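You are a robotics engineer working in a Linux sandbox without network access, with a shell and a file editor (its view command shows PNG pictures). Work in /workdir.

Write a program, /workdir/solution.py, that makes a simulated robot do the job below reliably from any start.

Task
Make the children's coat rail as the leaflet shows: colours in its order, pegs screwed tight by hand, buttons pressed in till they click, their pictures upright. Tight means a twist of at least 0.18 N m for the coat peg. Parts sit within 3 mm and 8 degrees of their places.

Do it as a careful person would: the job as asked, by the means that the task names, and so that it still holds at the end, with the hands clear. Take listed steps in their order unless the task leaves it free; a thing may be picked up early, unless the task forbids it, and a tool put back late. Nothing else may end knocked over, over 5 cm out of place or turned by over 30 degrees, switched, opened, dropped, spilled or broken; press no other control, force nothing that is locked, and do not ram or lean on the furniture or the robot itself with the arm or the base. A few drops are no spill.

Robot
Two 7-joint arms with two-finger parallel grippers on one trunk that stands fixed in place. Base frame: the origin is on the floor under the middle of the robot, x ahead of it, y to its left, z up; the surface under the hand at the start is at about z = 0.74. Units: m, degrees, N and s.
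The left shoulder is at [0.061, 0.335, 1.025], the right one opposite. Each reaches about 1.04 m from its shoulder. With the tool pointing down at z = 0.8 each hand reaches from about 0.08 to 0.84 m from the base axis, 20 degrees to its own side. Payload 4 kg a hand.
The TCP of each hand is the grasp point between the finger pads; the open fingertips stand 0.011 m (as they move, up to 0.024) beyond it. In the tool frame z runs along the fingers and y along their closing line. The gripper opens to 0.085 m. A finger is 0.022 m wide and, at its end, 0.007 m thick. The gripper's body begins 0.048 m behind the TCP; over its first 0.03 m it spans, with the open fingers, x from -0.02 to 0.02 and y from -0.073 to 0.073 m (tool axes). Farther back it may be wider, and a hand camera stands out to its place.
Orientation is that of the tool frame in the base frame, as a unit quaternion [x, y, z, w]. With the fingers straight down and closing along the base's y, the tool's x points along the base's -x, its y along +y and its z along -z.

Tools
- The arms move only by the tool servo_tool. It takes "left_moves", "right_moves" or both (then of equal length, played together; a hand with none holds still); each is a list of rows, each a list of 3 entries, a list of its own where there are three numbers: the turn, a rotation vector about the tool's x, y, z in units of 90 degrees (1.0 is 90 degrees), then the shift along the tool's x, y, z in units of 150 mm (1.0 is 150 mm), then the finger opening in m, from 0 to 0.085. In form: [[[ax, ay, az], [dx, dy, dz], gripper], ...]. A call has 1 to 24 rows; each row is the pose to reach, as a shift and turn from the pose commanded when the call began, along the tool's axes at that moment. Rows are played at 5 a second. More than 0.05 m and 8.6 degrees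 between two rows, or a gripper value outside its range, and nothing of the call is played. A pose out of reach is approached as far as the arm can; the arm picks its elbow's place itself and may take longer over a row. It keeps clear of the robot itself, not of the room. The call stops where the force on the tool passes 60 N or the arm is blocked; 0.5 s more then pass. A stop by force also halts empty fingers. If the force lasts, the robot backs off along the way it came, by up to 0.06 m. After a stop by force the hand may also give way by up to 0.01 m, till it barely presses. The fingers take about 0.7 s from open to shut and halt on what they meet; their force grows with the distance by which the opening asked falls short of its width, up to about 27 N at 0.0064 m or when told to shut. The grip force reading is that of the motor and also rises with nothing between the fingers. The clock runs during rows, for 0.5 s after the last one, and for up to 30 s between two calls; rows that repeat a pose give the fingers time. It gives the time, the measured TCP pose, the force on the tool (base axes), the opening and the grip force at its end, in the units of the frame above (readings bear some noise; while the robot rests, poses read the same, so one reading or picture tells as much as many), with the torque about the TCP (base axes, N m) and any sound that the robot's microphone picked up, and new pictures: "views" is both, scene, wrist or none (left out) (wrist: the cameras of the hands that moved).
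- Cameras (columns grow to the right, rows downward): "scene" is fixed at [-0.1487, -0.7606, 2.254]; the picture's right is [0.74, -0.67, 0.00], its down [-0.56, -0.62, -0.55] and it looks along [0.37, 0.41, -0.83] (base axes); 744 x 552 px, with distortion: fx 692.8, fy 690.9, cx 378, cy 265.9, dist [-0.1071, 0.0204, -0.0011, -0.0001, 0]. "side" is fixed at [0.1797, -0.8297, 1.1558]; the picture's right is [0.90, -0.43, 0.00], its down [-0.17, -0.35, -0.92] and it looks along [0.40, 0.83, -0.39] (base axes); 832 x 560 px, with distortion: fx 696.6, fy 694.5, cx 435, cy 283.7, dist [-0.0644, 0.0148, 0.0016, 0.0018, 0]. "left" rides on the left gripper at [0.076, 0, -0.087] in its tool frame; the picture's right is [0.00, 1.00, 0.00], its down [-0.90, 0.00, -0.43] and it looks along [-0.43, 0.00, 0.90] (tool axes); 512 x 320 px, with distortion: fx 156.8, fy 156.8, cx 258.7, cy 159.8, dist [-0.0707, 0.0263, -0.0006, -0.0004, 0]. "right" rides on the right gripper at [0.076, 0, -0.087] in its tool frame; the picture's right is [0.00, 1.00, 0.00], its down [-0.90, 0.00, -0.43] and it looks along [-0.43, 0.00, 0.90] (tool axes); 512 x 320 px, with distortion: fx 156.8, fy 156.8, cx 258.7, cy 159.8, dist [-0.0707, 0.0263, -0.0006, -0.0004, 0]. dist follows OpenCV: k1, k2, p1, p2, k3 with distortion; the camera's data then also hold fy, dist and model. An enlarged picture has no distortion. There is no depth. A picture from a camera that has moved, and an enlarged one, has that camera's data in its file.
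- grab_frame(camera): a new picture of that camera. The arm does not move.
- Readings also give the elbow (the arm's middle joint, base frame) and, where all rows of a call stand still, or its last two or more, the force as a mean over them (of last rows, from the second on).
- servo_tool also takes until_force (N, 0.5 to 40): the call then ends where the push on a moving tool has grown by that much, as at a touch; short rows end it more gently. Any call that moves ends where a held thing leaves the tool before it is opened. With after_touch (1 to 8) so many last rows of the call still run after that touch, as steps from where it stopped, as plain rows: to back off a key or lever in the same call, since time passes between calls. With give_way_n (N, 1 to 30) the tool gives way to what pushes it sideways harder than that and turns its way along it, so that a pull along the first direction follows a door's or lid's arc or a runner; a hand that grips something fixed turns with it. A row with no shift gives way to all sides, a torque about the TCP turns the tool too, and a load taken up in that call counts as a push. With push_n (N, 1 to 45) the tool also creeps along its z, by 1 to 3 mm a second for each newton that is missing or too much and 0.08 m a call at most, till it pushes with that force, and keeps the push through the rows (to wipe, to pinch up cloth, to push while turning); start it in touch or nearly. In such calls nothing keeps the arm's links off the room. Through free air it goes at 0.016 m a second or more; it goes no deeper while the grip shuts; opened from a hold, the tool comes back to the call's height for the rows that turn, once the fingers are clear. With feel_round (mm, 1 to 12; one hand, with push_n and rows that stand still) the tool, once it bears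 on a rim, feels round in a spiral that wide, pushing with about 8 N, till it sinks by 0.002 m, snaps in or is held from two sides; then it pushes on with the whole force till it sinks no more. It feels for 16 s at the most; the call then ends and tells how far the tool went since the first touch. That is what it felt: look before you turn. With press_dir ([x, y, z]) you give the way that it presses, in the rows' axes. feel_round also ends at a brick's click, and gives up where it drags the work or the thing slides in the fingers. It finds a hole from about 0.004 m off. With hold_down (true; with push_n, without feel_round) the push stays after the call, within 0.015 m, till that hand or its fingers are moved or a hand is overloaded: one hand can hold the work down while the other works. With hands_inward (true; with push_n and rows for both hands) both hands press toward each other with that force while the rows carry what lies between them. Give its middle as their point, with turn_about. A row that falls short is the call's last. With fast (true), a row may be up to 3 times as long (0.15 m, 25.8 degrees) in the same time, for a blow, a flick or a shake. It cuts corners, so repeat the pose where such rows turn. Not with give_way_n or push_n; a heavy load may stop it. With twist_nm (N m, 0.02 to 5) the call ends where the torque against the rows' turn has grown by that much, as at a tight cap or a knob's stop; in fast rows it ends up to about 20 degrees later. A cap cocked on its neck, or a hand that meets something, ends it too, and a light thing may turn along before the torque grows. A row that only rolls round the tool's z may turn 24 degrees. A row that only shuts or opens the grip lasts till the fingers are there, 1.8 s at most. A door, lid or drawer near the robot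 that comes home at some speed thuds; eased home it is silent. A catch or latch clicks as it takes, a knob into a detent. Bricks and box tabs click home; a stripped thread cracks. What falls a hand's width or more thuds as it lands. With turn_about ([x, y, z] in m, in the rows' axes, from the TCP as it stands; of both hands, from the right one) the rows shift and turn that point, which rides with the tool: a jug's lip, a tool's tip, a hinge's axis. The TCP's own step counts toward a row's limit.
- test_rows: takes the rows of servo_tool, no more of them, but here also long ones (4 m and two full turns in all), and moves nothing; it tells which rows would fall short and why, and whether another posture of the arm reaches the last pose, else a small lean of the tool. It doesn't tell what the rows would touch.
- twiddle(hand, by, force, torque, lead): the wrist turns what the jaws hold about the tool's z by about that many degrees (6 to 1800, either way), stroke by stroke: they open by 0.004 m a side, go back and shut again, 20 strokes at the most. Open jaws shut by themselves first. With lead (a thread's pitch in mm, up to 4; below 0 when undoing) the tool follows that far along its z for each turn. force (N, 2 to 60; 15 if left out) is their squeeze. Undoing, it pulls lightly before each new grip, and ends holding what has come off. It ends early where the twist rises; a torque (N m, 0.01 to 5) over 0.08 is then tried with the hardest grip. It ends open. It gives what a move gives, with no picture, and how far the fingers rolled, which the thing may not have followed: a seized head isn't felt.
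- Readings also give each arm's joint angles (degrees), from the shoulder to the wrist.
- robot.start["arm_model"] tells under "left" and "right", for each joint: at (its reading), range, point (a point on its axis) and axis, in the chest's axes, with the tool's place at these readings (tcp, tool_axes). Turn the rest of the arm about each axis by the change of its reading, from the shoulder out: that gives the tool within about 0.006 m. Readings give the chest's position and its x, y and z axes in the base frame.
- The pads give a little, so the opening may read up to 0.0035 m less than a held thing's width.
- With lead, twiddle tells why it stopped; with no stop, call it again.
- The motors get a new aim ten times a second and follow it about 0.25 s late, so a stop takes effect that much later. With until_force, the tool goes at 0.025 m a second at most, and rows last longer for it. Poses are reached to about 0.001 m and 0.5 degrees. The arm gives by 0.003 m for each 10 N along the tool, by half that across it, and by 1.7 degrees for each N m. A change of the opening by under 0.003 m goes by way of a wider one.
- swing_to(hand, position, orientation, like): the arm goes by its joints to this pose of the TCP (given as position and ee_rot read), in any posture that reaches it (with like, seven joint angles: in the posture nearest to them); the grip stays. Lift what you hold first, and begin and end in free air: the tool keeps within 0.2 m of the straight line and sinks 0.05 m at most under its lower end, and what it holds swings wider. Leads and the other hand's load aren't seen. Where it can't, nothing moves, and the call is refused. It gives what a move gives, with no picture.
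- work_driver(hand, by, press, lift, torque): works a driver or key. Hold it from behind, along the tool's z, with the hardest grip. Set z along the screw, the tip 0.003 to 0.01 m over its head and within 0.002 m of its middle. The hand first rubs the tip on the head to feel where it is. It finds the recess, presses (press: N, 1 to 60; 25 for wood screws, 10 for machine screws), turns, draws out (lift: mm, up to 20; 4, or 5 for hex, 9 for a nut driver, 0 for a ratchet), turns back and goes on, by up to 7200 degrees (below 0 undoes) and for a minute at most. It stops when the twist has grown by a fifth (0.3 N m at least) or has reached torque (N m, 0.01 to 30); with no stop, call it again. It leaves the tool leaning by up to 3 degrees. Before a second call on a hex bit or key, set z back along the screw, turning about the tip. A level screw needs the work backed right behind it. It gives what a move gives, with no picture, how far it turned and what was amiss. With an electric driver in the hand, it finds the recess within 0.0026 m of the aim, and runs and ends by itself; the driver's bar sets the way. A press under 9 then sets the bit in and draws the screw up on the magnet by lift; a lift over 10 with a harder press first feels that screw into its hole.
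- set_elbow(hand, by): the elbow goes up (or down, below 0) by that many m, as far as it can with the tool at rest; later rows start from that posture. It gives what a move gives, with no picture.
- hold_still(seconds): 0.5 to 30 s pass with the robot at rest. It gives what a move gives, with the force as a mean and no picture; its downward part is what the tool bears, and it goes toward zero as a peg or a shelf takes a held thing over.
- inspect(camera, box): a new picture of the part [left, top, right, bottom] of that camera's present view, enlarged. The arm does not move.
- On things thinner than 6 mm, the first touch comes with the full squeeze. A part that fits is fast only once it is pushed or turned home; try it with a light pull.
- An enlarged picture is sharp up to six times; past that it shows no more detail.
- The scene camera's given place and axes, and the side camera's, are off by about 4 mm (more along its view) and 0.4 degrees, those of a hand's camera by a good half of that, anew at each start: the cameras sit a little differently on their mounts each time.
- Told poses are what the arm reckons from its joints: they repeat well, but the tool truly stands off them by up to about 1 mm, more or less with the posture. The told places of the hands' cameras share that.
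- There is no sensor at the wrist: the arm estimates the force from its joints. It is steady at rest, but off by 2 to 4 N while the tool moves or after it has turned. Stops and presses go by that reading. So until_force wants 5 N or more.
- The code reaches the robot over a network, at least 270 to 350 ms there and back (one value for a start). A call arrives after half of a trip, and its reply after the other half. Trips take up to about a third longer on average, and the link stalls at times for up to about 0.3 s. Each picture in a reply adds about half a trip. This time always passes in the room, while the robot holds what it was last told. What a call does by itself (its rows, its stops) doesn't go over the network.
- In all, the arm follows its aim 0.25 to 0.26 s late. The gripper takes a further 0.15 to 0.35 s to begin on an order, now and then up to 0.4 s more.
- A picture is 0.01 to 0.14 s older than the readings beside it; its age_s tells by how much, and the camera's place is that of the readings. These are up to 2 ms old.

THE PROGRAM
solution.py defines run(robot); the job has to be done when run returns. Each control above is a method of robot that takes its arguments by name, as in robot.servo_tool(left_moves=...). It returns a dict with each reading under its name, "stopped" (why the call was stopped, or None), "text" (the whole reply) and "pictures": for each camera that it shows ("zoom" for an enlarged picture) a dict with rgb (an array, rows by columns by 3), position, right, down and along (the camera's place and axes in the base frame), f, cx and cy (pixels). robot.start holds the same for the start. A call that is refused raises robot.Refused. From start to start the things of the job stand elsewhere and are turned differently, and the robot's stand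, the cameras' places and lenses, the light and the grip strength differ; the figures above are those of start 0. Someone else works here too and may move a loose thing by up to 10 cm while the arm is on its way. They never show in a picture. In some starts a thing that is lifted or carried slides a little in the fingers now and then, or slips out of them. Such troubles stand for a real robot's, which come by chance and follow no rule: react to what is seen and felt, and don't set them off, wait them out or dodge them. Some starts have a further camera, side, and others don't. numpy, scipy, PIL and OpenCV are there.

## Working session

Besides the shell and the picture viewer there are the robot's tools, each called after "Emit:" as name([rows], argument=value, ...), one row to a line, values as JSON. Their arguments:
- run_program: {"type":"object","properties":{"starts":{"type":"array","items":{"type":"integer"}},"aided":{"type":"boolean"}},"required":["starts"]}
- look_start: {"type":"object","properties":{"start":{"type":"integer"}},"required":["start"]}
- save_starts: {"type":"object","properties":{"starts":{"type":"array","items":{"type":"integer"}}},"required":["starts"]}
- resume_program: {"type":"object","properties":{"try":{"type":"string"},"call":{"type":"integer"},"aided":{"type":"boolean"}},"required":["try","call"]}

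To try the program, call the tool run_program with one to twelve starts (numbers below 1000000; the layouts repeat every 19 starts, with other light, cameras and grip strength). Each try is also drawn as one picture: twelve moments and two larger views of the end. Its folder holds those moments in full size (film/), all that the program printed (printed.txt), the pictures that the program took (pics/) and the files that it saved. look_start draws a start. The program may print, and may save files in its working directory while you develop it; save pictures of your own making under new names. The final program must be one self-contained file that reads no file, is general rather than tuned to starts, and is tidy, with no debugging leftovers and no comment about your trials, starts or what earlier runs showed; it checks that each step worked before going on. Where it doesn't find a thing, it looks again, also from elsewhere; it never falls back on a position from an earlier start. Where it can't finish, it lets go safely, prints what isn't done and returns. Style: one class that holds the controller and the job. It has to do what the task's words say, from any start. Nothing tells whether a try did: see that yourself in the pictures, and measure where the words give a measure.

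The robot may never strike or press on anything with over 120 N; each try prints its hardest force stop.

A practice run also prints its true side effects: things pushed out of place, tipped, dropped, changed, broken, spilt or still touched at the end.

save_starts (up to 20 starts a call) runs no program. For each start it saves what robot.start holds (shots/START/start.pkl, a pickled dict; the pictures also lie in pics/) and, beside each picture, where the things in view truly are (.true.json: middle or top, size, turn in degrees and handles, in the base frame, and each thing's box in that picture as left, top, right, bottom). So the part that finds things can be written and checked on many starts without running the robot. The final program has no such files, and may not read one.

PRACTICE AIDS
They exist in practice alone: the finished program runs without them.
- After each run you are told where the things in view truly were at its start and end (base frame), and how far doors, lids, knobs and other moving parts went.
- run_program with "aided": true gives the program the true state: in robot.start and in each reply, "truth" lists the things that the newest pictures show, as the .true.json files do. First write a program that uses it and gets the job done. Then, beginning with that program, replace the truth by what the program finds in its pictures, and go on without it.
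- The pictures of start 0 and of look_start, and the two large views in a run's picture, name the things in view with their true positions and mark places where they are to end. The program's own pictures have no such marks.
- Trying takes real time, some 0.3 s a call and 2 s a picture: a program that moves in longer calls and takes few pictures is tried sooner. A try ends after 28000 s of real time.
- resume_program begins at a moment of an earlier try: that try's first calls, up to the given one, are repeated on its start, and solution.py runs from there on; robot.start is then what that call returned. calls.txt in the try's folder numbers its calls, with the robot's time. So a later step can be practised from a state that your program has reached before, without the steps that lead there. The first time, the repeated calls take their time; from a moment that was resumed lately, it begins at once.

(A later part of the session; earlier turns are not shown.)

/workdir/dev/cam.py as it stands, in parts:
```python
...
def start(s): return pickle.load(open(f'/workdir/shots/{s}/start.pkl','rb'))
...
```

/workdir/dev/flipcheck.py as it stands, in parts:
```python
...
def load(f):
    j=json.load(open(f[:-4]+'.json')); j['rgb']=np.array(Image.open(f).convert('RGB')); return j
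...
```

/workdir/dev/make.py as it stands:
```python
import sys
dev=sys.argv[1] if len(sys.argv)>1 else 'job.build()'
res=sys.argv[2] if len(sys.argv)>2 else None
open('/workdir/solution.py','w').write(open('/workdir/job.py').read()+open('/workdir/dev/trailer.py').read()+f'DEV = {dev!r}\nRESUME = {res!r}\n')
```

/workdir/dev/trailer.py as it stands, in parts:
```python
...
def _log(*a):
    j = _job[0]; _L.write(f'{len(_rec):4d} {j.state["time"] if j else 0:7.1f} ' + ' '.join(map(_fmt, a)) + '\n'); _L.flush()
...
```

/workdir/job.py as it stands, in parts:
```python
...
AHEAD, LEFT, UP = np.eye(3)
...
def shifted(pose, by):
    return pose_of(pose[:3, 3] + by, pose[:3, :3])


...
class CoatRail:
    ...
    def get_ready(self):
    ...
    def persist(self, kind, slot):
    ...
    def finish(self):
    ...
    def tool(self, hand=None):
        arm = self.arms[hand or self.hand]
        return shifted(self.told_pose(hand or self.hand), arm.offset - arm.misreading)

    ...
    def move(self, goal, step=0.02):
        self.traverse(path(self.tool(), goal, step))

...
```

```bash
cd /workdir; cat > dev/scen6.py <<'E'
job.get_ready()
job.persist('collar', 1)
_late = robot.start['left_position'][0] != _FIRST
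_call = job.call
_n = [0]
def _c(control, _call=_call, _n=_n, job=job, _late=_late, **k):
    r = _call(control, **k)
    if control == 'twiddle' and not _n[0] and (not _late or 'rose to the torque' in (r['stopped'] or '')):
        _n[0] = 1
        _log('FORCED RAISE', _late, r['stopped'])
        job.move(shifted(job.tool(), 0.05 * UP))
        return _call(control, **k)
    return r
job.call = _c
job.persist('peg', 1)
_log('DONE', job.fitted, job.flaws)
job.finish()
raise ValueError('end of scenario')
E
python3 - <<'E'
import pickle
for n in (16,4,1,3):
    s=pickle.load(open(f'/workdir/shots/{n}/start.pkl','rb')); print(n,s['left_position'])
E
sed -n 1250,1591p job.py
```

```text
16 [0.487, 0.2412, 1.0308]
4 [0.5244, 0.1416, 1.0053]
1 [0.5345, 0.2249, 0.9926]
3 [0.4233, 0.1799, 1.0717]

    def on_table(self, point):
        x, y, _ = apply(inv(self.board), point)
        foot = apply(inv(self.board), self.layout.leaflet[:3, 3])[0]
        before_leaflet = self.layout.leaflet_ends[0] < y < self.layout.leaflet_ends[1]
        return self.layout.table[0] < y < self.layout.table[1] and x < foot + (0.03 if before_leaflet else 0.12)

    def peg_leads(self, view, thorough):
        """Places where the edges look like a standing peg or, if thorough, a leaning or lying one."""
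        shape, leads = SHAPES['peg'], []
        for axes, reach in [([UP], 0.024)] + [(tilted_axes((45, 86), 20), 0.04)] * thorough:
            for x, y in product(np.arange(0.2, 1, 2 * reach), np.arange(-0.72, 0.73, 2 * reach)):
                centre = np.array([x, y, MAT + 0.02])
                if inside(view, project(view, centre), -30) and self.on_table(centre - reach * AHEAD):
                    poses = [stood([x, y, self.ground(centre) + rest_height(shape, axis)], axis) for axis in axes]
                    score, pose = max((slide(view, shape, pose, reach, 0.002) for pose in poses), key=lambda s: s[0])
                    head = project(view, apply(pose, circle(0.008, 0.02, 1)[0]))[None]
                    if score > 0.3 and (sample(view.wood, head) & ~sample(view.colours['yellow'], head)).mean() > 0.7:
                        leads.append((score, pose[:3, 3]))
        return [point for _, point in sorted(leads, key=lambda lead: -lead[0])[:8]]

    def examine(self, kinds, colour, point, expected=None):
        """Looks closely at a place for a part of these kinds, and notes and returns the one found."""
        view = self.close_up(point, 0.05)

        def resting(kind, axis):
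            centre = cast(view, project(view, point), self.ground(point) + rest_height(SHAPES[kind], axis))
            return kind, stood(centre, axis)

        first = [(expected.kind, expected.pose)] if expected else [resting(kind, UP) for kind in kinds]
        fits = best_fits(view, first, 0.014)
        if fits[0].score < 0.65 or not lies_flat(fits[0].pose):
            axes = [UP] + (tilted_axes((45, 86), 24) if 'peg' in kinds else tilted_axes((27, 60, 90), 12))
            fits += best_fits(view, [resting(kind, axis) for kind in kinds for axis in axes], 0.014)
        best = max(fits, key=lambda found: found.score)
        # An empty socket has the outline of a peg's head, but of a peg sunk into the board.
        sunk = self.gap_under(SHAPES[best.kind], best.pose) < -0.015
        body = project(view, apply(best.pose, 0.85 * skin(SHAPES[best.kind])))
        painted = sample(view.colours.get(colour, view.wood), body[None]).mean() > 0.5
        in_place = expected is not None and apart(best.pose, expected.pose)[0] < 0.006
        if best.score < 0.5 or sunk or not (painted or in_place):
            return None
        part = self.record(best.kind, colour, best.pose)
        if part.loose:
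            self.update(part, view, [found for found in fits if found.kind == part.kind])
        return part

    def examine_dowel(self, point):
        """Notes one of the pins that stand on the mat, which the fingertips have to miss."""
        view, shape = self.close_up(point, 0.025), SHAPES['dowel']
        score, pose = fit_level(view, shape, slide(view, shape, pose_of(point), 0.006, 0.0007)[1])
        top, around = (project(view, apply(pose, circle(radius, shape.half, 1)[0]))[None] for radius in (0.002, 0.006))
        if score > 0.35 and sample(view.wood, top).mean() > 0.7 and sample(view.bare, around).mean() > 0.55:
            self.record('dowel', None, pose).pose = pose

    def record(self, kind, colour, pose):
        """The record of a part, made if there is none yet."""
        for part in self.parts:
            if (part.kind, part.colour) == (kind, colour) and (colour or apart(part.pose, pose)[0] < 0.025):
                return part
        self.parts.append(Record(kind=kind, colour=colour, pose=pose, loose=kind != 'dowel', grip=None,
                                 upturned=False, sightings=[], sure=False, face_seen=0))
        return self.parts[-1]

    def update(self, part, view, fits):
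        """Takes the fit that sights from other sides bear out: in one picture, a tilted part
        has the outline of its mirror image."""
        way = unit(view.eye - fits[0].pose[:3, 3])

        def support(found):
            return max([0] + [old.score for old in part.sightings if angle(old.way, way) > 15
                              and apart(old.pose, found.pose)[0] < 0.012
                              and abs(old.pose[:3, 2] @ found.pose[:3, 2]) > np.cos(np.radians(12))])

        def sinking(found):
            return max(0, -self.gap_under(found.shape, found.pose) - 0.003)

        best = max(fits, key=lambda found: found.score + 0.4 * support(found) - 50 * sinking(found))
        pose = self.bed(view, best.shape, best.pose)
        part.sure = (pose is not None and lies_flat(pose)) or support(best) > 0.45
        part.sightings += [Record(way=way, score=found.score, pose=found.pose) for found in fits]
        pose = best.pose if pose is None else pose
        # A button's outline is the same either way up; only a better sight of a face may turn it round.
        reverse = part.kind == 'button' and pose[:3, 2] @ part.pose[:3, 2] < 0
        part.pose = stood(pose[:3, 3], -pose[:3, 2] if reverse else pose[:3, 2], part.pose[:3, 0])
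        if part.kind == 'button':
            pose, certainty = read_face(view, part.pose)
            if certainty >= part.face_seen:
                part.pose, part.face_seen = pose, certainty

    def bed(self, view, shape, pose):
        """Sharpens a pose by the knowledge that the part rests on a surface; None if it seems to be higher up."""
        flat = lies_flat(pose)
        if flat:
            pose = stood(pose[:3, 3], UP * np.sign(pose[2, 2]))
        gap = self.gap_under(shape, pose)
        if gap > 0.0055:
            return None
        pose = pose_of(cast(view, project(view, pose[:3, 3]), pose[2, 3] - gap), pose[:3, :3])
        return fit(view, shape, pose, 1e-6, [1e-6 if flat else 0.02] * 2, (1, 0.7, 0.5))[1]

    def study(self, part):
        """Looks at a part from further sides while its pose is in doubt."""
        for back, aside in ((0.04, -0.08), (0.04, 0.08), (0.1, 0)):
            if not part.sure:
                self.use('left' if part.pose[1, 3] > 0 else 'right')
                over = part.pose[:3, 3] + [-back, aside, 0.11]
                if self.travel(pointing_down(over, 15 * SIDES[self.hand], 10), 0.085, optional=True):
                    self.measure(part)

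    def forget(self, part):
        self.parts = [other for other in self.parts if other is not part]

    def measure(self, part):
        """Measures a part where it is thought to lie. If it is gone, looks about and gives up the try."""
        if not self.in_sight(part.pose[:3, 3]):
            return
        if self.examine((part.kind,), part.colour, part.pose[:3, 3], part) is not part:
            self.forget(part)
            farther = path(self.tool(), backed(self.tool(), 0.04), 0.02)
            if self.rehearsed(self.hand, self.joints(self.hand), farther) is not None:
                self.traverse(farther)
            for box in HALVES:
                self.scan(self.picture(box))
            raise RuntimeError('it is not where it was')

    def measure_grip(self):
        """Measures how a part held by its sides lies in the fingers: between the pads it can only shift and pitch."""
        part = self.held
        if by_its_ends(part.grip):
            return
        shape = SHAPES[part.kind]
        view = self.close_up((self.tool() @ part.grip)[:3, 3], 0.035)
        tool, pivot = self.tool(), pose_of(shape.hold * UP)
        axis = unit(part.grip[:3, 2] * [1, 0, 1])
        expected = tool @ pose_of(part.grip[:3, 3], np.column_stack([np.cross(LEFT, axis), LEFT, axis]))
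        for pitches, reach in (([0], 0.004), (range(-48, 49, 8), 0.014)):
            guesses = [(part.kind, expected @ pivot @ pose_of(0, turn(LEFT, pitch)) @ inv(pivot)) for pitch in pitches]
            best = best_fits(view, guesses, reach, handicap=0.03, tilt=(1e-6, 0.1))[0]
            if best.score > 0.55:
                break
        if best.score < 0.4 or not self.gripping():
            raise RuntimeError('cannot see it between the fingers')
        pose = best.pose
        if angle(pose[:3, 2], -tool[:3, 2]) < 2:
            _, pose = fit_level(view, best.shape, stood(pose[:3, 3], -tool[:3, 2]), 0.005)
        pose = stood(pose[:3, 3], pose[:3, 2], (tool @ part.grip)[:3, 0])
        if part.kind == 'button':
            pose, _ = read_face(view, pose)
        part.grip, part.upturned = inv(tool) @ pose, best.shape is UPTURNED

    def measure_seat(self, kind, seat):
        """Measures the socket or stud with the camera of the hand that is about to meet it."""
        mark = SHAPES['socket' if kind == 'button' else 'stud']
        top = BOARD if kind == 'button' else BOARD + 0.015
        pose = pose_of(seat[:3, 3] * LEVEL + (top - mark.half) * UP)
        view = self.close_up(pose[:3, 3], 0.025)
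        score, pose = fit_level(view, mark, slide(view, mark, pose, 0.004, 0.0005)[1])
        if score < 0.4:
            raise RuntimeError('cannot make out its place on the board')
        return shifted(seat, (pose - seat)[:3, 3] * LEVEL)

    def check_seated(self, part, seat):
        """What is wrong, if anything, with a part that has been put into its seat."""
        view = self.close_up(seat[:3, 3], 0.04)
        best = best_fits(view, [(part.kind, seat)], 0.005)[0]
        if best.score < 0.4 or apart(best.pose, seat)[0] > 0.004 or not lies_flat(best.pose):
            return 'it does not sit in its place'
        part.pose = fit_level(view, SHAPES[part.kind], seat)[1]
        if part.kind == 'button' and apart(read_face(view, part.pose)[0], seat)[1] > 7:
            return 'its picture is not upright'
        return None

    # ------------------------------------------------------------ the cameras

    def picture(self, box):
        """An enlarged view from the working hand. Its camera's place tells the tool's better than the readings do."""
        arm = self.arms[self.hand]
        view = make_view(self.call('inspect', camera=self.hand, box=box)['pictures']['zoom'], arm.gains)
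        arm.misreading = (self.told_pose(self.hand) - pose_of(view.eye, view.axes.T) @ inv(CAMERA))[:3, 3]
        view.eye += arm.offset
        return corrected(view, arm.camera_fix)

    def whole_view(self):
        """The camera of the working hand as it stands now."""
        arm = self.arms[self.hand]
        camera = self.tool() @ CAMERA
        return Record(eye=camera[:3, 3], axes=camera[:3, :3].T, f=arm.f, centre=arm.centre, size=arm.size)

    def in_sight(self, point):
        column, row = project(self.whole_view(), point)
        return 40 < column < 470 and 30 < row < 200

    def close_up(self, point, half_height):
        view = self.whole_view()
        half = max(27, view.f * half_height / max(0.05, (point - view.eye) @ view.axes[2])) * np.array([1.6, 1])
        half = np.minimum(half, view.size / 2)
        middle = np.clip(project(view, point), half, view.size - half)
        return self.picture([int(round(edge)) for edge in (*(middle - half), *(middle + half))])

    # ------------------------------------------------------------ the arms

    def make_arm(self, hand):
        model, picture = self.state['arm_model'][hand], self.state['pictures'][hand]
        chest = pose_of(self.state['chest position'], np.transpose(self.state['chest axes']))
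        return Record(at=np.array(model['at']), points=apply(chest, model['point']),
                      axes=unit(np.array(model['axis']) @ chest[:3, :3].T),
                      tool=chest @ pose_of(model['tcp'], np.transpose(model['tool_axes'])),
                      f=picture['f'], centre=np.array([picture['cx'], picture['cy']]),
                      size=np.array(picture['rgb'].shape[1::-1]), camera_fix=np.zeros(6), gains=np.ones(3),
                      offset=np.zeros(3), misreading=np.zeros(3), opening=0.085)

    def call(self, control, **arguments):
        try:
            reply = getattr(self.robot, control)(**arguments)
        except self.robot.Refused as refusal:
            raise RuntimeError(f'{control} was refused: {refusal}') from refusal
        self.state.update(reply)
        self.heard += str(reply.get('heard', ''))
        return reply

    def told_pose(self, hand):
        return pose_of(self.state[hand + '_position'], Rotation.from_quat(self.state[hand + '_ee_rot']).as_matrix())

    def tool(self, hand=None):
        arm = self.arms[hand or self.hand]
        return shifted(self.told_pose(hand or self.hand), arm.offset - arm.misreading)

    def joints(self, hand):
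        return np.radians(self.state[hand + '_joint angles'])

    def gripping(self):
        width = self.state[self.hand + '_gripper_width']
        return self.held is not None and abs(width - span(self.held, self.held.grip)) < 0.004

    def cloud(self):
        """Points of the working hand and of what it holds."""
        part = self.held
        if not part:
            return hull(self.arms[self.hand].opening)
        return np.vstack([hull(span(part, part.grip)), apply(part.grip, skin(SHAPES[part.kind]))])

    def follow(self, poses, **options):
        """Plays poses as rows; gives the reason if the robot stopped short."""
        for first in range(0, len(poses), 24):
            steps = [inv(self.tool()) @ pose for pose in poses[first:first + 24]]
            rows = [[(rotvec(step[:3, :3]) / (np.pi / 2)).tolist(), (step[:3, 3] / 0.15).tolist(),
                     self.arms[self.hand].opening] for step in steps]
            stopped = self.call('servo_tool', **{self.hand + '_moves': rows}, **options)['stopped']
            if self.held and not self.gripping():
                raise RuntimeError('it has slipped out of the fingers')
            if stopped:
                return stopped
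        return None

    def traverse(self, poses):
        stopped = self.follow(poses)
        if stopped or apart(self.tool(), poses[-1])[0] > 0.015:
            raise RuntimeError(f'the hand did not get through: {stopped or "it fell short"}')

    def move(self, goal, step=0.02):
        self.traverse(path(self.tool(), goal, step))

    def travel(self, goal, opening=None, optional=False):
        """Goes to a pose over the top of everything on the table."""
        arm = self.arms[self.hand]
        cloud = self.cloud() if opening is None else np.vstack([self.cloud(), hull(opening)])
        way = self.route(self.hand, self.tool(), self.joints(self.hand), goal, cloud, self.obstacles())
        if not way and not optional:
            raise RuntimeError('found no way there')
        for leg in way.legs if way else []:
            if opening is not None and (leg is way.legs[-1] or norm((leg[-1] - self.tool())[:2, 3]) > 0.005):
                arm.opening = opening
            self.traverse(leg)
        return way is not None

    def approach(self, *goals, step=0.002):
        """Goes gently through these poses until the hand or its load touches; True if it did."""
        poses = sum((path(start, goal, step) for start, goal in zip((self.tool(),) + goals, goals)), [])
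        return bool(self.follow(poses, until_force=8))

    def rise(self):
        """Lifts a hand that is low over everything on the table."""
        way = CRUISE + 0.01 - apply(self.tool(), self.cloud())[:, 2].min()
        if way > 0:
            self.move(shifted(self.tool(), max(way, 0.06) * UP), 0.015)

    def lower(self, most):
        return self.approach(shifted(self.tool(), -most * UP))

    def push(self, newtons, **options):
        self.follow([self.tool()] * 5, push_n=newtons, **options)

    def set_fingers(self, opening):
        self.arms[self.hand].opening = opening
        self.follow([self.tool()])

    def use(self, hand):
        if hand != self.hand:
            self.rest()
            self.hand = hand

    def rest_pose(self):
        return pointing_down(REST * [1, SIDES[self.hand], 1], 45 * SIDES[self.hand])

    def rest(self):
        """Takes the working arm out of the other's way; by its joints, if the wrist has no straight way there."""
        if apart(self.tool(), self.rest_pose())[0] > 0.03:
            self.raise_elbow()
            if not self.travel(self.rest_pose(), None if self.held else 0.085, optional=True):
                # A swing strays from the straight line, so it begins high up and out from under the shelf.
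                self.rise()
                halfway = shifted(self.tool(), (self.rest_pose() - self.tool())[:3, 3] * LEVEL / 2)
                self.follow(path(self.tool(), halfway) + path(halfway, shifted(halfway, 0.08 * UP), 0.02))
                self.swing_to_rest()
            self.raise_elbow()

    def swing_to_rest(self):
        pose = self.rest_pose()
        self.call('swing_to', hand=self.hand, position=pose[:3, 3].tolist(), like=REST_JOINTS,
                  orientation=Rotation.from_matrix(pose[:3, :3]).as_quat().tolist())
        if apart(self.tool(), pose)[0] > 0.03:
            raise RuntimeError('the arm did not get to its rest')

    def straighten(self):
        """Brings both arms to their rests, with the elbows up and every joint well inside its range."""
        for hand in SIDES:
            self.hand = hand
            try:
                self.swing_to_rest()
            except RuntimeError:
                self.rest()

    def raise_elbow(self):
        """Brings the working arm's elbow back up when it has drifted to a side."""
        points = arm_state(self.arms[self.hand], self.joints(self.hand))[2]
        if abs(unit(np.cross(UP, points[5] - points[1])) @ (points[3] - points[1])) > 0.07:
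            self.call('set_elbow', hand=self.hand, by=0.1)


def run(robot):
    CoatRail(robot).build()
```

```bash
cd /workdir; sed -i 's/_FIRST/0.487/' dev/scen6.py; python3 dev/make.py "$(cat dev/scen6.py)"; tail -c 900 solution.py
```

```text
e(_pk.load(open(RESUME, 'rb'))); job.robot = tap; job.state = dict(robot.start); job.get_ready = lambda: None
        else: job = CoatRail(tap)
        _job[0] = job
        exec(DEV)
    except Exception:
        _L.write(_tb.format_exc()); _L.flush(); raise
DEV = "job.get_ready()\njob.persist('collar', 1)\n_late = robot.start['left_position'][0] != 0.487\n_call = job.call\n_n = [0]\ndef _c(control, _call=_call, _n=_n, job=job, _late=_late, **k):\n    r = _call(control, **k)\n    if control == 'twiddle' and not _n[0] and (not _late or 'rose to the torque' in (r['stopped'] or '')):\n        _n[0] = 1\n        _log('FORCED RAISE', _late, r['stopped'])\n        job.move(shifted(job.tool(), 0.05 * UP))\n        return _call(control, **k)\n    return r\njob.call = _c\njob.persist('peg', 1)\n_log('DONE', job.fitted, job.flaws)\njob.finish()\nraise ValueError('end of scenario')"
RESUME = None
```

Emit:
run_program(starts=[16,4])

```text
start 16: the program crashed; ended at 555 s after 248 calls; force stops 0; side effects: none; picture: runs/024_start16/film.png
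truly, at the start (base frame, m): red collar middle [0.3, 0.206, 0.744], turned -68.0 degrees; yellow collar middle [0.629, 0.303, 0.754], turned -137.0 degrees; green collar middle [0.521, 0.336, 0.754], turned 101.0 degrees; blue collar middle [0.636, 0.399, 0.754], turned -154.0 degrees; purple collar middle [0.469, 0.417, 0.754], turned -30.0 degrees; coat peg middle [0.746, 0.238, 0.779], turned 125.0 degrees; red heart button middle [0.634, -0.386, 0.749], turned -52.0 degrees; coat peg middle [0.781, 0.159, 0.769], turned 83.0 degrees; yellow mushroom button middle [0.447, -0.228, 0.754], turned -13.0 degrees; coat peg middle [0.669, -0.034, 0.779], turned -120.0 degrees; green tree button middle [0.593, -0.25, 0.759], turned -80.0 degrees; coat peg middle [0.719, -0.106, 0.779], turned -11.0 degrees; blue boat button middle [0.694, -0.303, 0.759], turned 25.0 degrees; coat peg middle [0.663, -0.182, 0.779], turned -170.0 degrees; purple house button middle [0.558, -0.373, 0.756], turned 116.0 degrees; peg board middle [0.563, 0.035, 0.765], turned -90.0 degrees
truly, at the end (base frame, m): red collar middle [0.3, 0.206, 0.744], turned -68.0 degrees; yellow collar middle [0.539, 0.123, 0.77], turned -138.0 degrees; green collar middle [0.521, 0.336, 0.754], turned 101.0 degrees; blue collar middle [0.636, 0.399, 0.754], turned -154.0 degrees; purple collar middle [0.469, 0.417, 0.754], turned -30.0 degrees; coat peg middle [0.54, 0.123, 0.804], turned 157.0 degrees; red heart button middle [0.634, -0.386, 0.749], turned -52.0 degrees; coat peg middle [0.781, 0.159, 0.769], turned 82.0 degrees; yellow mushroom button middle [0.446, -0.228, 0.754], turned -12.0 degrees; coat peg middle [0.669, -0.034, 0.779], turned -120.0 degrees; green tree button middle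 [0.593, -0.25, 0.759], turned -80.0 degrees; coat peg middle [0.719, -0.106, 0.779], turned -11.0 degrees; blue boat button middle [0.694, -0.303, 0.759], turned 25.0 degrees; coat peg middle [0.663, -0.182, 0.779], turned -170.0 degrees; purple house button middle [0.558, -0.373, 0.756], turned 116.0 degrees
yellow place, peg: it has slipped out of the fingers
Not done (counted from the left): button 1, button 2, button 3, button 4, button 5, collar 1, collar 3, collar 4, collar 5, peg 1, peg 3, peg 4, peg 5
Traceback (most recent call last):
  File "solution.py", line 1651, in run
    exec(DEV)
    ~~~~^^^^^
  File "<string>", line 18, in <module>
ValueError: end of scenario

start 4: the program crashed; ended at 401 s after 194 calls; force stops 0; side effects: none; picture: runs/024_start4/film.png
truly, at the start (base frame, m): red collar middle [0.672, 0.138, 0.754], turned 162.0 degrees; yellow collar middle [0.643, 0.349, 0.754], turned 114.0 degrees; green collar middle [0.717, 0.369, 0.754], turned 65.0 degrees; blue collar middle [0.678, 0.009, 0.754], turned -154.0 degrees; purple collar middle [0.449, 0.251, 0.751], turned -135.0 degrees; coat peg middle [0.737, 0.254, 0.779], turned 75.0 degrees; red heart button middle [0.611, -0.413, 0.759], turned 53.0 degrees; coat peg middle [0.744, 0.083, 0.779], turned -163.0 degrees; yellow mushroom button middle [0.538, -0.34, 0.759], turned -161.0 degrees; coat peg middle [0.658, -0.097, 0.779], turned -31.0 degrees; green tree button middle [0.593, -0.3, 0.759], turned -80.0 degrees; coat peg middle [0.728, -0.165, 0.779], turned -74.0 degrees; blue boat button middle [0.718, -0.306, 0.759], turned -27.0 degrees; coat peg middle [0.692, -0.249, 0.779], turned -179.0 degrees; purple house button middle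 [0.528, -0.39, 0.759], turned 178.0 degrees; peg board middle [0.563, -0.015, 0.765], turned -90.0 degrees
truly, at the end (base frame, m): red collar middle [0.672, 0.138, 0.754], turned 162.0 degrees; yellow collar middle [0.54, 0.073, 0.77], turned 114.0 degrees; green collar middle [0.717, 0.369, 0.754], turned 65.0 degrees; blue collar middle [0.678, 0.009, 0.754], turned -154.0 degrees; purple collar middle [0.449, 0.251, 0.751], turned -135.0 degrees; coat peg middle [0.54, 0.073, 0.804], turned 97.0 degrees; red heart button middle [0.611, -0.413, 0.759], turned 53.0 degrees; coat peg middle [0.744, 0.083, 0.779], turned -163.0 degrees; yellow mushroom button middle [0.538, -0.34, 0.759], turned -161.0 degrees; coat peg middle [0.658, -0.097, 0.779], turned -31.0 degrees; green tree button middle [0.593, -0.3, 0.759], turned -80.0 degrees; coat peg middle [0.728, -0.165, 0.779], turned -74.0 degrees; blue boat button middle [0.718, -0.306, 0.759], turned -27.0 degrees; coat peg middle [0.692, -0.249, 0.779], turned -179.0 degrees; purple house button middle [0.528, -0.39, 0.759], turned 178.0 degrees
yellow place, peg: it has slipped out of the fingers
Not done (counted from the left): button 1, button 2, button 3, button 4, button 5, collar 1, collar 3, collar 4, collar 5, peg 1, peg 3, peg 4, peg 5
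Traceback (most recent call last):
  File "solution.py", line 1651, in run
    exec(DEV)
    ~~~~^^^^^
  File "<string>", line 18, in <module>
ValueError: end of scenario
```

```bash
cd /workdir; cp job.py solution.py; for n in 16 4; do echo "== $n"; grep -n -A40 "FORCED" runs/024_start$n/log.txt | cut -c1-230; done
```

```text
== 16
197: 223   429.2 FORCED RAISE False None
198- 224   431.1 screw RAISED it has slipped out of the fingers
199- 224   431.1 mount RAISED it has slipped out of the fingers
200- 228   434.8    fit 1 0.7678 peg <[540.8 121.9 804.8] z[-0.  0.  1.] b0.0>  0
201- 228   434.8 examine left (peg) None [0.544  0.124  0.7955] -> [None peg <[540.8 121.9 804.8] z[-0.  0.  1.] b0.0>?] cpu0.1
202- 229   434.8    fit 1 0.1113 peg <[580.6 216.2 789.8] z[-0.06 -0.01  1.  ] b-0.0>  0
203- 229   434.8    fit 49 0.2405 peg <[603.2 223.5 772.9] z[-0.05  0.99  0.16] b3.0>  0
204- 229   434.8 examine left (peg) None [0.592  0.224  0.7953] -> None cpu0.5
205- 230   434.8 examine_dowel left [0.6366 0.3353 0.755 ] -> None cpu0.1
206- 230   434.8 recover left -> None cpu28.7
207- 230   434.8 === MOUNT peg 1
208- 230   434.8 search left  -> None  cpu0.0
209- 232   467.4    fit 1 0.7804 peg <[541.3 122.9 805.3] z[-0. -0.  1.] b0.0>  0
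210- 232   467.4 examine left (peg) None [0.5408 0.1219 0.8048] [None peg <[541.3 122.9 805.3] z[-0. -0.  1.] b0.0>] -> [None peg <[541.3 122.9 805.3] z[-0. -0.  1.] b0.0>] cpu0.1
211- 232   467.4 study left [None peg <[541.3 122.9 805.3] z[-0. -0.  1.] b0.0>] -> None cpu0.1
212- 233   467.4    * set_elbow  None None [ 24.  32. -18.  91.  21.  52. 114.] [0.5006 0.0437 0.9139] 0.0848
213- 233   469.7 plan_pick left [None peg <[541.3 122.9 805.3] z[-0. -0.  1.] b0.0>] <[540.  122.  803.5] z[0. 0. 1.] b-0.0> rec -> {hand=left tool=<[541.2 122.9 841. ] z[ 0.  0. -1.] b-135.0> manner=rec} cpu0.5
214- 236   472.5    fit 1 0.4835 peg <[573.3 112.1 789.1] z[-0.01 -0.    1.  ] b-0.0>  0
215- 236   472.5    fit 49 0.4835 peg <[573.3 112.1 789.1] z[-0.01 -0.    1.  ] b-0.0>  0
216- 236   472.5 examine left (peg) None [0.57   0.11   0.7955] -> None cpu0.5
217- 237   472.5    fit 1 0.4185 peg <[572.5  40.3 789.8] z[ 0.01 -0.    1.  ] b0.0>  0
218- 237   472.5    fit 49 0.5085 peg <[588.8  34.  774.4] z[-0.4   0.17  0.9 ] b16.6>  0
219- 237   472.5 examine left (peg) None [0.57   0.042  0.7955] -> None cpu0.4
220- 238   472.5 examine_dowel left [0.6975 0.1431 0.755 ] -> None cpu0.1
221- 239   472.5    fit 1 0.8502 peg <[540.5 122.2 805.9] z[-0. -0.  1.] b0.0>  0
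222- 239   472.5 examine left (peg) None [0.5413 0.1229 0.8053] [None peg <[540.5 122.2 805.9] z[-0. -0.  1.] b0.0>] -> [None peg <[540.5 122.2 805.9] z[-0. -0.  1.] b0.0>] cpu0.1
223- 241   478.2    fit 1 0.8421 peg <[540.7 122.3 805.6] z[-0.  0.  1.] b0.0>  0
224- 241   478.2 examine left (peg) None [0.5405 0.1222 0.8059] [None peg <[540.7 122.3 805.6] z[-0.  0.  1.] b0.0>] -> [None peg <[540.7 122.3 805.6] z[-0.  0.  1.] b0.0>] cpu0.1
225- 241   478.2 close_in left [None peg <[540.7 122.3 805.6] z[-0.  0.  1.] b0.0>] {hand=left tool=<[541.2 122.9 841. ] z[ 0.  0. -1.] b-135.0> manner=rec} -> True cpu1.7
226- 242   481.1 approach left <[540.6 122.4 867.3] z[ 0. -0. -1.] b-135.0> <[540.6 122.4 841.3] z[ 0. -0. -1.] b-135.0> -> False <[540.1 122.4 841.7] z[ 0.  0. -1.] b-134.8> (0.1000,-1.6000,2.1000) cpu0.0
227- 243   483.1 close_on left [None peg <[540.7 122.3 805.6] z[-0.  0.  1.] b0.0>] <[540.7 122.3 805.6] z[-0.  0.  1.] b0.0> <[540.6 122.4 841.3] z[ 0. -0. -1.] b-135.0> -> None <[540.  122.6 841.8] z[ 0.  0. -1.] b-134.8> 0.0291
228- 244   483.1    * twiddle he twist at the wrist rose to the torque asked for None 630.0000 [18. 41. -8. 87.  6. 52. 33.] [0.5395 0.1231 0.841 ] 0.0444
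229- 244   548.2 screw left -> True cpu0.1
230- 247   551.2    fit 1 0.8866 peg <[540.  122.3 803.8] z[-0. -0.  1.] b0.0>  0
231- 247   551.2 check_seated left [None peg <[539.9 122.4 803.5] z[-0. -0.  1.] b0.0>] <[540.7 122.3 803.5] z[0. 0. 1.] b0.0> -> None cpu0.1
232- 247   551.2 mount left peg 1 -> None cpu2.5
233- 247   551.2 DONE {('collar', 1), ('peg', 1)} ()
234- 247   551.2 recover left -> None cpu0.0
235- 248   555.3 rest left -> None [-29.  -0. -15. 120.  -0.  60. 149.] cpu0.0
236-Traceback (most recent call last):
237-  File "solution.py", line 1651, in run
== 4
121: 167   333.8 FORCED RAISE True the twist at the wrist rose to the torque asked for
122- 168   335.7 screw RAISED it has slipped out of the fingers
123- 168   335.7 mount RAISED it has slipped out of the fingers
124- 171   339.0 examine_dowel left [ 0.6967 -0.1622  0.755 ] -> None cpu0.1
125- 173   339.0    fit 1 0.7973 peg <[543.1  68.1 802.6] z[-0.01  0.    1.  ] b-0.0>  0
126- 173   339.0 examine left (peg) None [0.546  0.07   0.7955] -> [None peg <[543.1  68.1 802.6] z[-0.01  0.    1.  ] b-0.0>?] cpu0.1
127- 174   339.0    fit 1 0.1992 peg <[634.1 245.2 783.7] z[-0.03 -0.    1.  ] b-0.0>  0
128- 174   339.0    fit 49 0.2894 peg <[647.  269.1 768.9] z[-0.7  -0.71  0.08] b-44.4>  0
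129- 174   339.0 examine left (peg) None [0.626  0.248  0.7793] -> None cpu0.4
130- 174   339.0 recover left -> None cpu25.5
131- 174   339.0 === MOUNT peg 1
132- 174   339.0 search left  -> None  cpu0.0
133- 176   367.0    fit 1 0.7675 peg <[543.9  68.6 802.8] z[-0.01 -0.    1.  ] b-0.0>  0
134- 176   367.0 examine left (peg) None [0.5431 0.0681 0.8026] [None peg <[543.9  68.6 802.8] z[-0.01 -0.    1.  ] b-0.0>] -> [None peg <[543.9  68.6 802.8] z[-0.01 -0.    1.  ] b-0.0>] cpu0.1
135- 176   367.0 study left [None peg <[543.9  68.6 802.8] z[-0.01 -0.    1.  ] b-0.0>] -> None cpu0.1
136- 177   367.0    * set_elbow  None None [ 32.  36. -15.  84.  19.  55. 111.] [ 0.4997 -0.0068  0.9122] 0.0851
137- 177   369.3 plan_pick left [None peg <[543.9  68.6 802.8] z[-0.01 -0.    1.  ] b-0.0>] <[542.1  68.  803.5] z[0. 0. 1.] b-0.1> rec -> {hand=left tool=<[543.7  68.5 838.5] z[ 0.01  0.   -1.  ] b-135.0> manner=rec} cpu0.4
138- 180   371.9    fit 1 0.4814 peg <[576.9  59.4 786.1] z[-0.04 -0.04  1.  ] b-0.1>  0
139- 180   371.9    fit 49 0.4814 peg <[576.9  59.4 786.1] z[-0.04 -0.04  1.  ] b-0.1>  0
140- 180   371.9 examine left (peg) None [0.572  0.056  0.7955] -> None cpu0.4
141- 181   371.9    fit 1 0.4172 peg <[574.9 -13.6 788.5] z[-0. -0.  1.] b-0.0>  0
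142- 181   371.9    fit 49 0.5053 peg <[598.1 -22.3 774.6] z[-0.61  0.24  0.75] b23.1>  0
143- 181   371.9 examine left (peg) None [ 0.572  -0.012   0.7955] -> None cpu0.4
144- 182   371.9 examine_dowel left [0.5687 0.2367 0.755 ] -> None cpu0.1
145- 183   371.9 examine_dowel left [0.6998 0.0857 0.755 ] -> None cpu0.0
146- 184   371.9 examine_dowel left [0.6674 0.0867 0.755 ] -> None cpu0.0
147- 185   371.9    fit 1 0.8339 peg <[542.8  67.9 803.3] z[-0.01 -0.    1.  ] b-0.0>  0
148- 185   371.9 examine left (peg) None [0.5439 0.0686 0.8028] [None peg <[542.8  67.9 803.3] z[-0.01 -0.    1.  ] b-0.0>] -> [None peg <[542.8  67.9 803.3] z[-0.01 -0.    1.  ] b-0.0>] cpu0.1
149- 187   378.1    fit 1 0.8523 peg <[542.5  68.2 803.4] z[-0.01  0.    1.  ] b-0.0>  0
150- 187   378.1 examine left (peg) None [0.5428 0.0679 0.8033] [None peg <[542.5  68.2 803.4] z[-0.01  0.    1.  ] b-0.0>] -> [None peg <[542.5  68.2 803.4] z[-0.01  0.    1.  ] b-0.0>] cpu0.1
151- 187   378.1 close_in left [None peg <[542.5  68.2 803.4] z[-0.01  0.    1.  ] b-0.0>] {hand=left tool=<[543.7  68.5 838.5] z[ 0.01  0.   -1.  ] b-135.0> manner=rec} -> True cpu1.6
152- 188   381.0 approach left <[542.2  68.2 865.1] z[ 0.01 -0.   -1.  ] b-135.0> <[542.4  68.2 839.1] z[ 0.01 -0.   -1.  ] b-135.0> -> False <[541.6  68.  838.8] z[ 0. -0. -1.] b-135.2> (0.2000,0.1000,-0.5000) cpu0.0
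153- 189   382.6 close_on left [None peg <[542.5  68.2 803.4] z[-0.01  0.    1.  ] b-0.0>] <[542.5  68.2 803.4] z[-0.01  0.    1.  ] b-0.0> <[542.4  68.2 839.1] z[ 0.01 -0.   -1.  ] b-135.0> -> None <[541.8  67.7 839.2] z[ 0. -0. 
154- 190   382.6    * twiddle he twist at the wrist rose to the torque asked for None 1.0000 [ 22.  44. -10.  82.   9.  54. 101.] [0.5393 0.0731 0.8382] 0.0446
155- 190   394.2 screw left -> True cpu0.0
156- 193   397.3    fit 1 0.8622 peg <[542.7  68.1 803.4] z[-0. -0.  1.] b-0.0>  0
157- 193   397.3 check_seated left [None peg <[542.6  68.  803.5] z[-0.  0.  1.] b-0.0>] <[542.5  68.2 803.5] z[0. 0. 1.] b0.0> -> None cpu0.1
158- 193   397.3 mount left peg 1 -> None cpu2.2
159- 193   397.3 DONE {('collar', 1), ('peg', 1)} ()
160- 193   397.3 recover left -> None cpu0.0
161- 194   401.0 rest left -> None [-19.  -1.  -4. 121.  -0.  60. 150.] cpu0.0
```

```bash
cd /workdir; for d in runs/024_start16 runs/024_start4; do echo $d; ls -l --time-style=full-iso $d | awk '{print $7,$9}' | cut -c1-8,19- | sort | sed -n '2,4p;$p'; done; for d in runs/023_*; do echo $d $(wc -l < $d/calls.txt) $(stat -c %y $d/film.png | cut -c12-19) $(stat -c %w $d | cut -c12-19); done; stat -c '%w %y' runs/024_start16 runs/024_start4; cmp job.py solution.py; uptime; nproc
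```

```text
runs/024_start16
00:00:00 calls.txt
00:00:00 film.png
03:25:04 solution.py
03:47:40 film
runs/024_start4
00:00:00 calls.txt
00:00:00 film.png
03:25:05 solution.py
03:43:52 film
runs/023_start209 586 00:00:00 01:25:36
runs/023_start211 626 00:00:00 01:24:35
runs/023_start213 525 00:00:00 01:25:35
runs/023_start214 586 00:00:00 01:25:34
runs/023_start215 555 00:00:00 01:23:48
runs/023_start216 721 00:00:00 01:23:49
runs/023_start218 608 00:00:00 01:25:39
runs/023_start220 583 00:00:00 01:24:36
runs/023_start222 588 00:00:00 01:23:48
runs/023_start225 1963 00:00:00 01:24:37
runs/023_start226 645 00:00:00 01:24:38
runs/023_start227 624 00:00:00 01:23:48
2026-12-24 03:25:04.227957974 +0000 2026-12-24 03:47:40.179578226 +0000
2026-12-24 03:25:05.139957933 +0000 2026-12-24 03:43:52.303907314 +0000
 03:51:08 up 21:45,  0 users,  load average: 0.04, 0.08, 0.12
2
```

```bash
cd /workdir; for d in runs/01[5-9]_* runs/02*; do echo $d calls $(wc -l < $d/calls.txt) pics $(ls $d/pics 2>/dev/null| grep -c png) $(stat -c %w $d | cut -c12-19) $(stat -c %y $d/film | cut -c12-19) $(tail -1 $d/calls.txt | cut -c1-40); done
```

```text
runs/015_start23 calls 325 pics 174 14:03:10 14:22:34 325 606.9 s servo_tool
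runs/015_start30 calls 366 pics 186 14:03:08 14:24:03 366 742.8 s servo_tool
runs/015_start37 calls 355 pics 174 14:03:11 14:23:50 355 725.4 s servo_tool
runs/016_start23 calls 305 pics 168 15:08:06 15:30:15 305 618.4 s servo_tool
runs/016_start30 calls 356 pics 182 15:08:05 15:31:40 356 714.6 s servo_tool
runs/016_start37 calls 321 pics 162 15:08:06 15:30:33 321 671.4 s servo_tool
runs/017_start38 calls 594 pics 273 15:36:36 16:44:03 594 1530.2 s servo_tool
runs/017_start40 calls 694 pics 320 15:36:31 16:49:40 694 1748.4 s servo_tool
runs/017_start41 calls 560 pics 253 15:37:48 16:42:07 560 1459.7 s servo_tool
runs/017_start42 calls 562 pics 254 15:39:31 16:41:52 562 1427.6 s servo_tool
runs/017_start44 calls 553 pics 250 15:39:28 16:41:53 553 1475.3 s servo_tool
runs/017_start48 calls 626 pics 275 15:38:06 16:45:23 626 1587.8 s servo_tool
runs/017_start49 calls 580 pics 254 15:36:33 16:43:02 580 1529.5 s servo_tool
runs/017_start51 calls 635 pics 291 15:38:00 16:44:12 635 1610.4 s servo_tool
runs/017_start53 calls 596 pics 256 15:39:26 16:45:22 596 1580.8 s servo_tool
runs/017_start54 calls 607 pics 282 15:39:16 16:45:39 607 1633.5 s servo_tool
runs/017_start55 calls 534 pics 242 15:38:00 16:38:12 534 1437.9 s servo_tool
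runs/017_start56 calls 596 pics 263 15:36:32 16:43:11 596 1545.1 s servo_tool
runs/018_start48 calls 675 pics 305 17:15:36 18:22:11 675 1691.9 s servo_tool
runs/019_start20 calls 305 pics 163 18:56:43 19:08:40 305 481.7 s servo_tool
runs/019_start24 calls 338 pics 158 18:56:42 19:11:23 338 607.4 s servo_tool
runs/019_start26 calls 341 pics 157 18:56:42 19:11:54 341 616.7 s servo_tool
runs/020_start57 calls 635 pics 300 19:15:00 20:19:25 635 1624.2 s servo_tool
runs/020_start58 calls 601 pics 265 19:14:17 20:17:10 601 1592.7 s servo_tool
runs/020_start59 calls 610 pics 269 19:14:59 20:15:58 610 1569.8 s servo_tool
runs/020_start60 calls 530 pics 247 19:16:03 20:18:05 530 1450.2 s servo_tool
runs/020_start62 calls 697 pics 397 19:15:00 19:48:06 697 1184.5 s servo_tool
runs/020_start64 calls 610 pics 280 19:14:17 20:17:48 610 1530.3 s servo_tool
runs/020_start65 calls 598 pics 259 19:14:18 20:16:50 598 1578.2 s servo_tool
runs/020_start66 calls 536 pics 248 19:15:00 20:13:08 536 1464.1 s servo_tool
runs/020_start67 calls 570 pics 250 19:16:06 20:19:38 570 1529.7 s servo_tool
runs/020_start69 calls 646 pics 286 19:16:07 20:23:06 646 1641.6 s servo_tool
runs/020_start71 calls 527 pics 236 19:16:06 20:16:21 527 1436.5 s servo_tool
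runs/020_start72 calls 614 pics 280 19:14:17 20:18:29 614 1614.2 s servo_tool
runs/021_start20 calls 761 pics 340 20:38:03 21:34:22 761 1723.5 s servo_tool
runs/021_start21 calls 785 pics 358 20:38:03 21:30:48 785 1691.8 s swing_to
runs/021_start23 calls 635 pics 295 20:39:02 21:33:19 635 1543.7 s servo_tool
runs/021_start24 calls 903 pics 427 20:38:05 21:36:18 903 1964.7 s swing_to
runs/021_start26 calls 1125 pics 661 20:37:18 22:09:56 1125 2774.7 s servo_tool
runs/021_start27 calls 771 pics 362 20:39:04 21:36:22 771 1788.0 s servo_tool
runs/021_start28 calls 736 pics 344 20:38:57 21:36:27 736 1814.8 s servo_tool
runs/021_start30 calls 761 pics 324 20:37:59 21:36:15 761 1820.6 s servo_tool
runs/021_start31 calls 908 pics 411 20:37:19 21:37:23 908 1904.0 s swing_to
runs/021_start33 calls 753 pics 343 20:37:19 21:34:51 753 1704.4 s servo_tool
runs/021_start37 calls 774 pics 333 20:39:03 21:37:15 774 1827.1 s servo_tool
runs/021_start38 calls 916 pics 472 20:37:18 21:52:43 916 2289.6 s servo_tool
runs/022_start20 calls 825 pics 382 23:46:09 00:22:59 825 1336.3 s servo_tool
runs/022_start21 calls 796 pics 418 23:46:10 00:35:06 796 1551.0 s servo_tool
runs/022_start23 calls 716 pics 329 23:44:21 00:18:11 716 1156.3 s servo_tool
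runs/022_start24 calls 853 pics 398 23:44:20 00:25:58 853 1460.2 s servo_tool
runs/022_start26 calls 1019 pics 588 23:44:19 01:02:07 1019 2337.8 s servo_tool
runs/022_start27 calls 889 pics 384 23:44:21 00:25:36 889 1501.9 s servo_tool
runs/022_start28 calls 741 pics 330 23:45:13 00:20:45 741 1291.7 s servo_tool
runs/022_start30 calls 838 pics 360 23:46:06 00:25:02 838 1516.0 s servo_tool
runs/022_start31 calls 821 pics 346 23:45:12 00:23:32 821 1427.8 s servo_tool
runs/022_start33 calls 820 pics 559 23:45:12 01:14:43 820 2382.8 s servo_tool
runs/022_start37 calls 700 pics 489 23:45:13 01:00:54 700 2150.8 s servo_tool
runs/022_start38 calls 665 pics 466 23:46:07 01:01:49 665 2087.9 s servo_tool
runs/023_start209 calls 586 pics 262 01:25:36 02:14:21 586 1534.7 s servo_tool
runs/023_start211 calls 626 pics 283 01:24:35 02:13:24 626 1571.1 s servo_tool
runs/023_start213 calls 525 pics 245 01:25:35 02:11:32 525 1370.4 s servo_tool
runs/023_start214 calls 586 pics 261 01:25:34 02:13:54 586 1540.8 s servo_tool
runs/023_start215 calls 555 pics 243 01:23:48 02:12:11 555 1470.2 s servo_tool
runs/023_start216 calls 721 pics 326 01:23:49 02:19:19 721 1688.6 s servo_tool
runs/023_start218 calls 608 pics 297 01:25:39 02:14:23 608 1557.5 s servo_tool
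runs/023_start220 calls 583 pics 258 01:24:36 02:13:54 583 1525.2 s servo_tool
runs/023_start222 calls 588 pics 260 01:23:48 02:14:00 588 1549.4 s servo_tool
runs/023_start225 calls 1963 pics 816 01:24:37 03:15:48 1963 3188.2 s servo_tool
runs/023_start226 calls 645 pics 300 01:24:38 02:16:04 645 1646.7 s servo_tool
runs/023_start227 calls 624 pics 275 01:23:48 02:15:26 624 1621.2 s servo_tool
runs/024_start16 calls 248 pics 150 03:25:04 03:47:40 248 555.3 s servo_tool
runs/024_start4 calls 194 pics 122 03:25:05 03:43:52 194 401.0 s servo_tool
```

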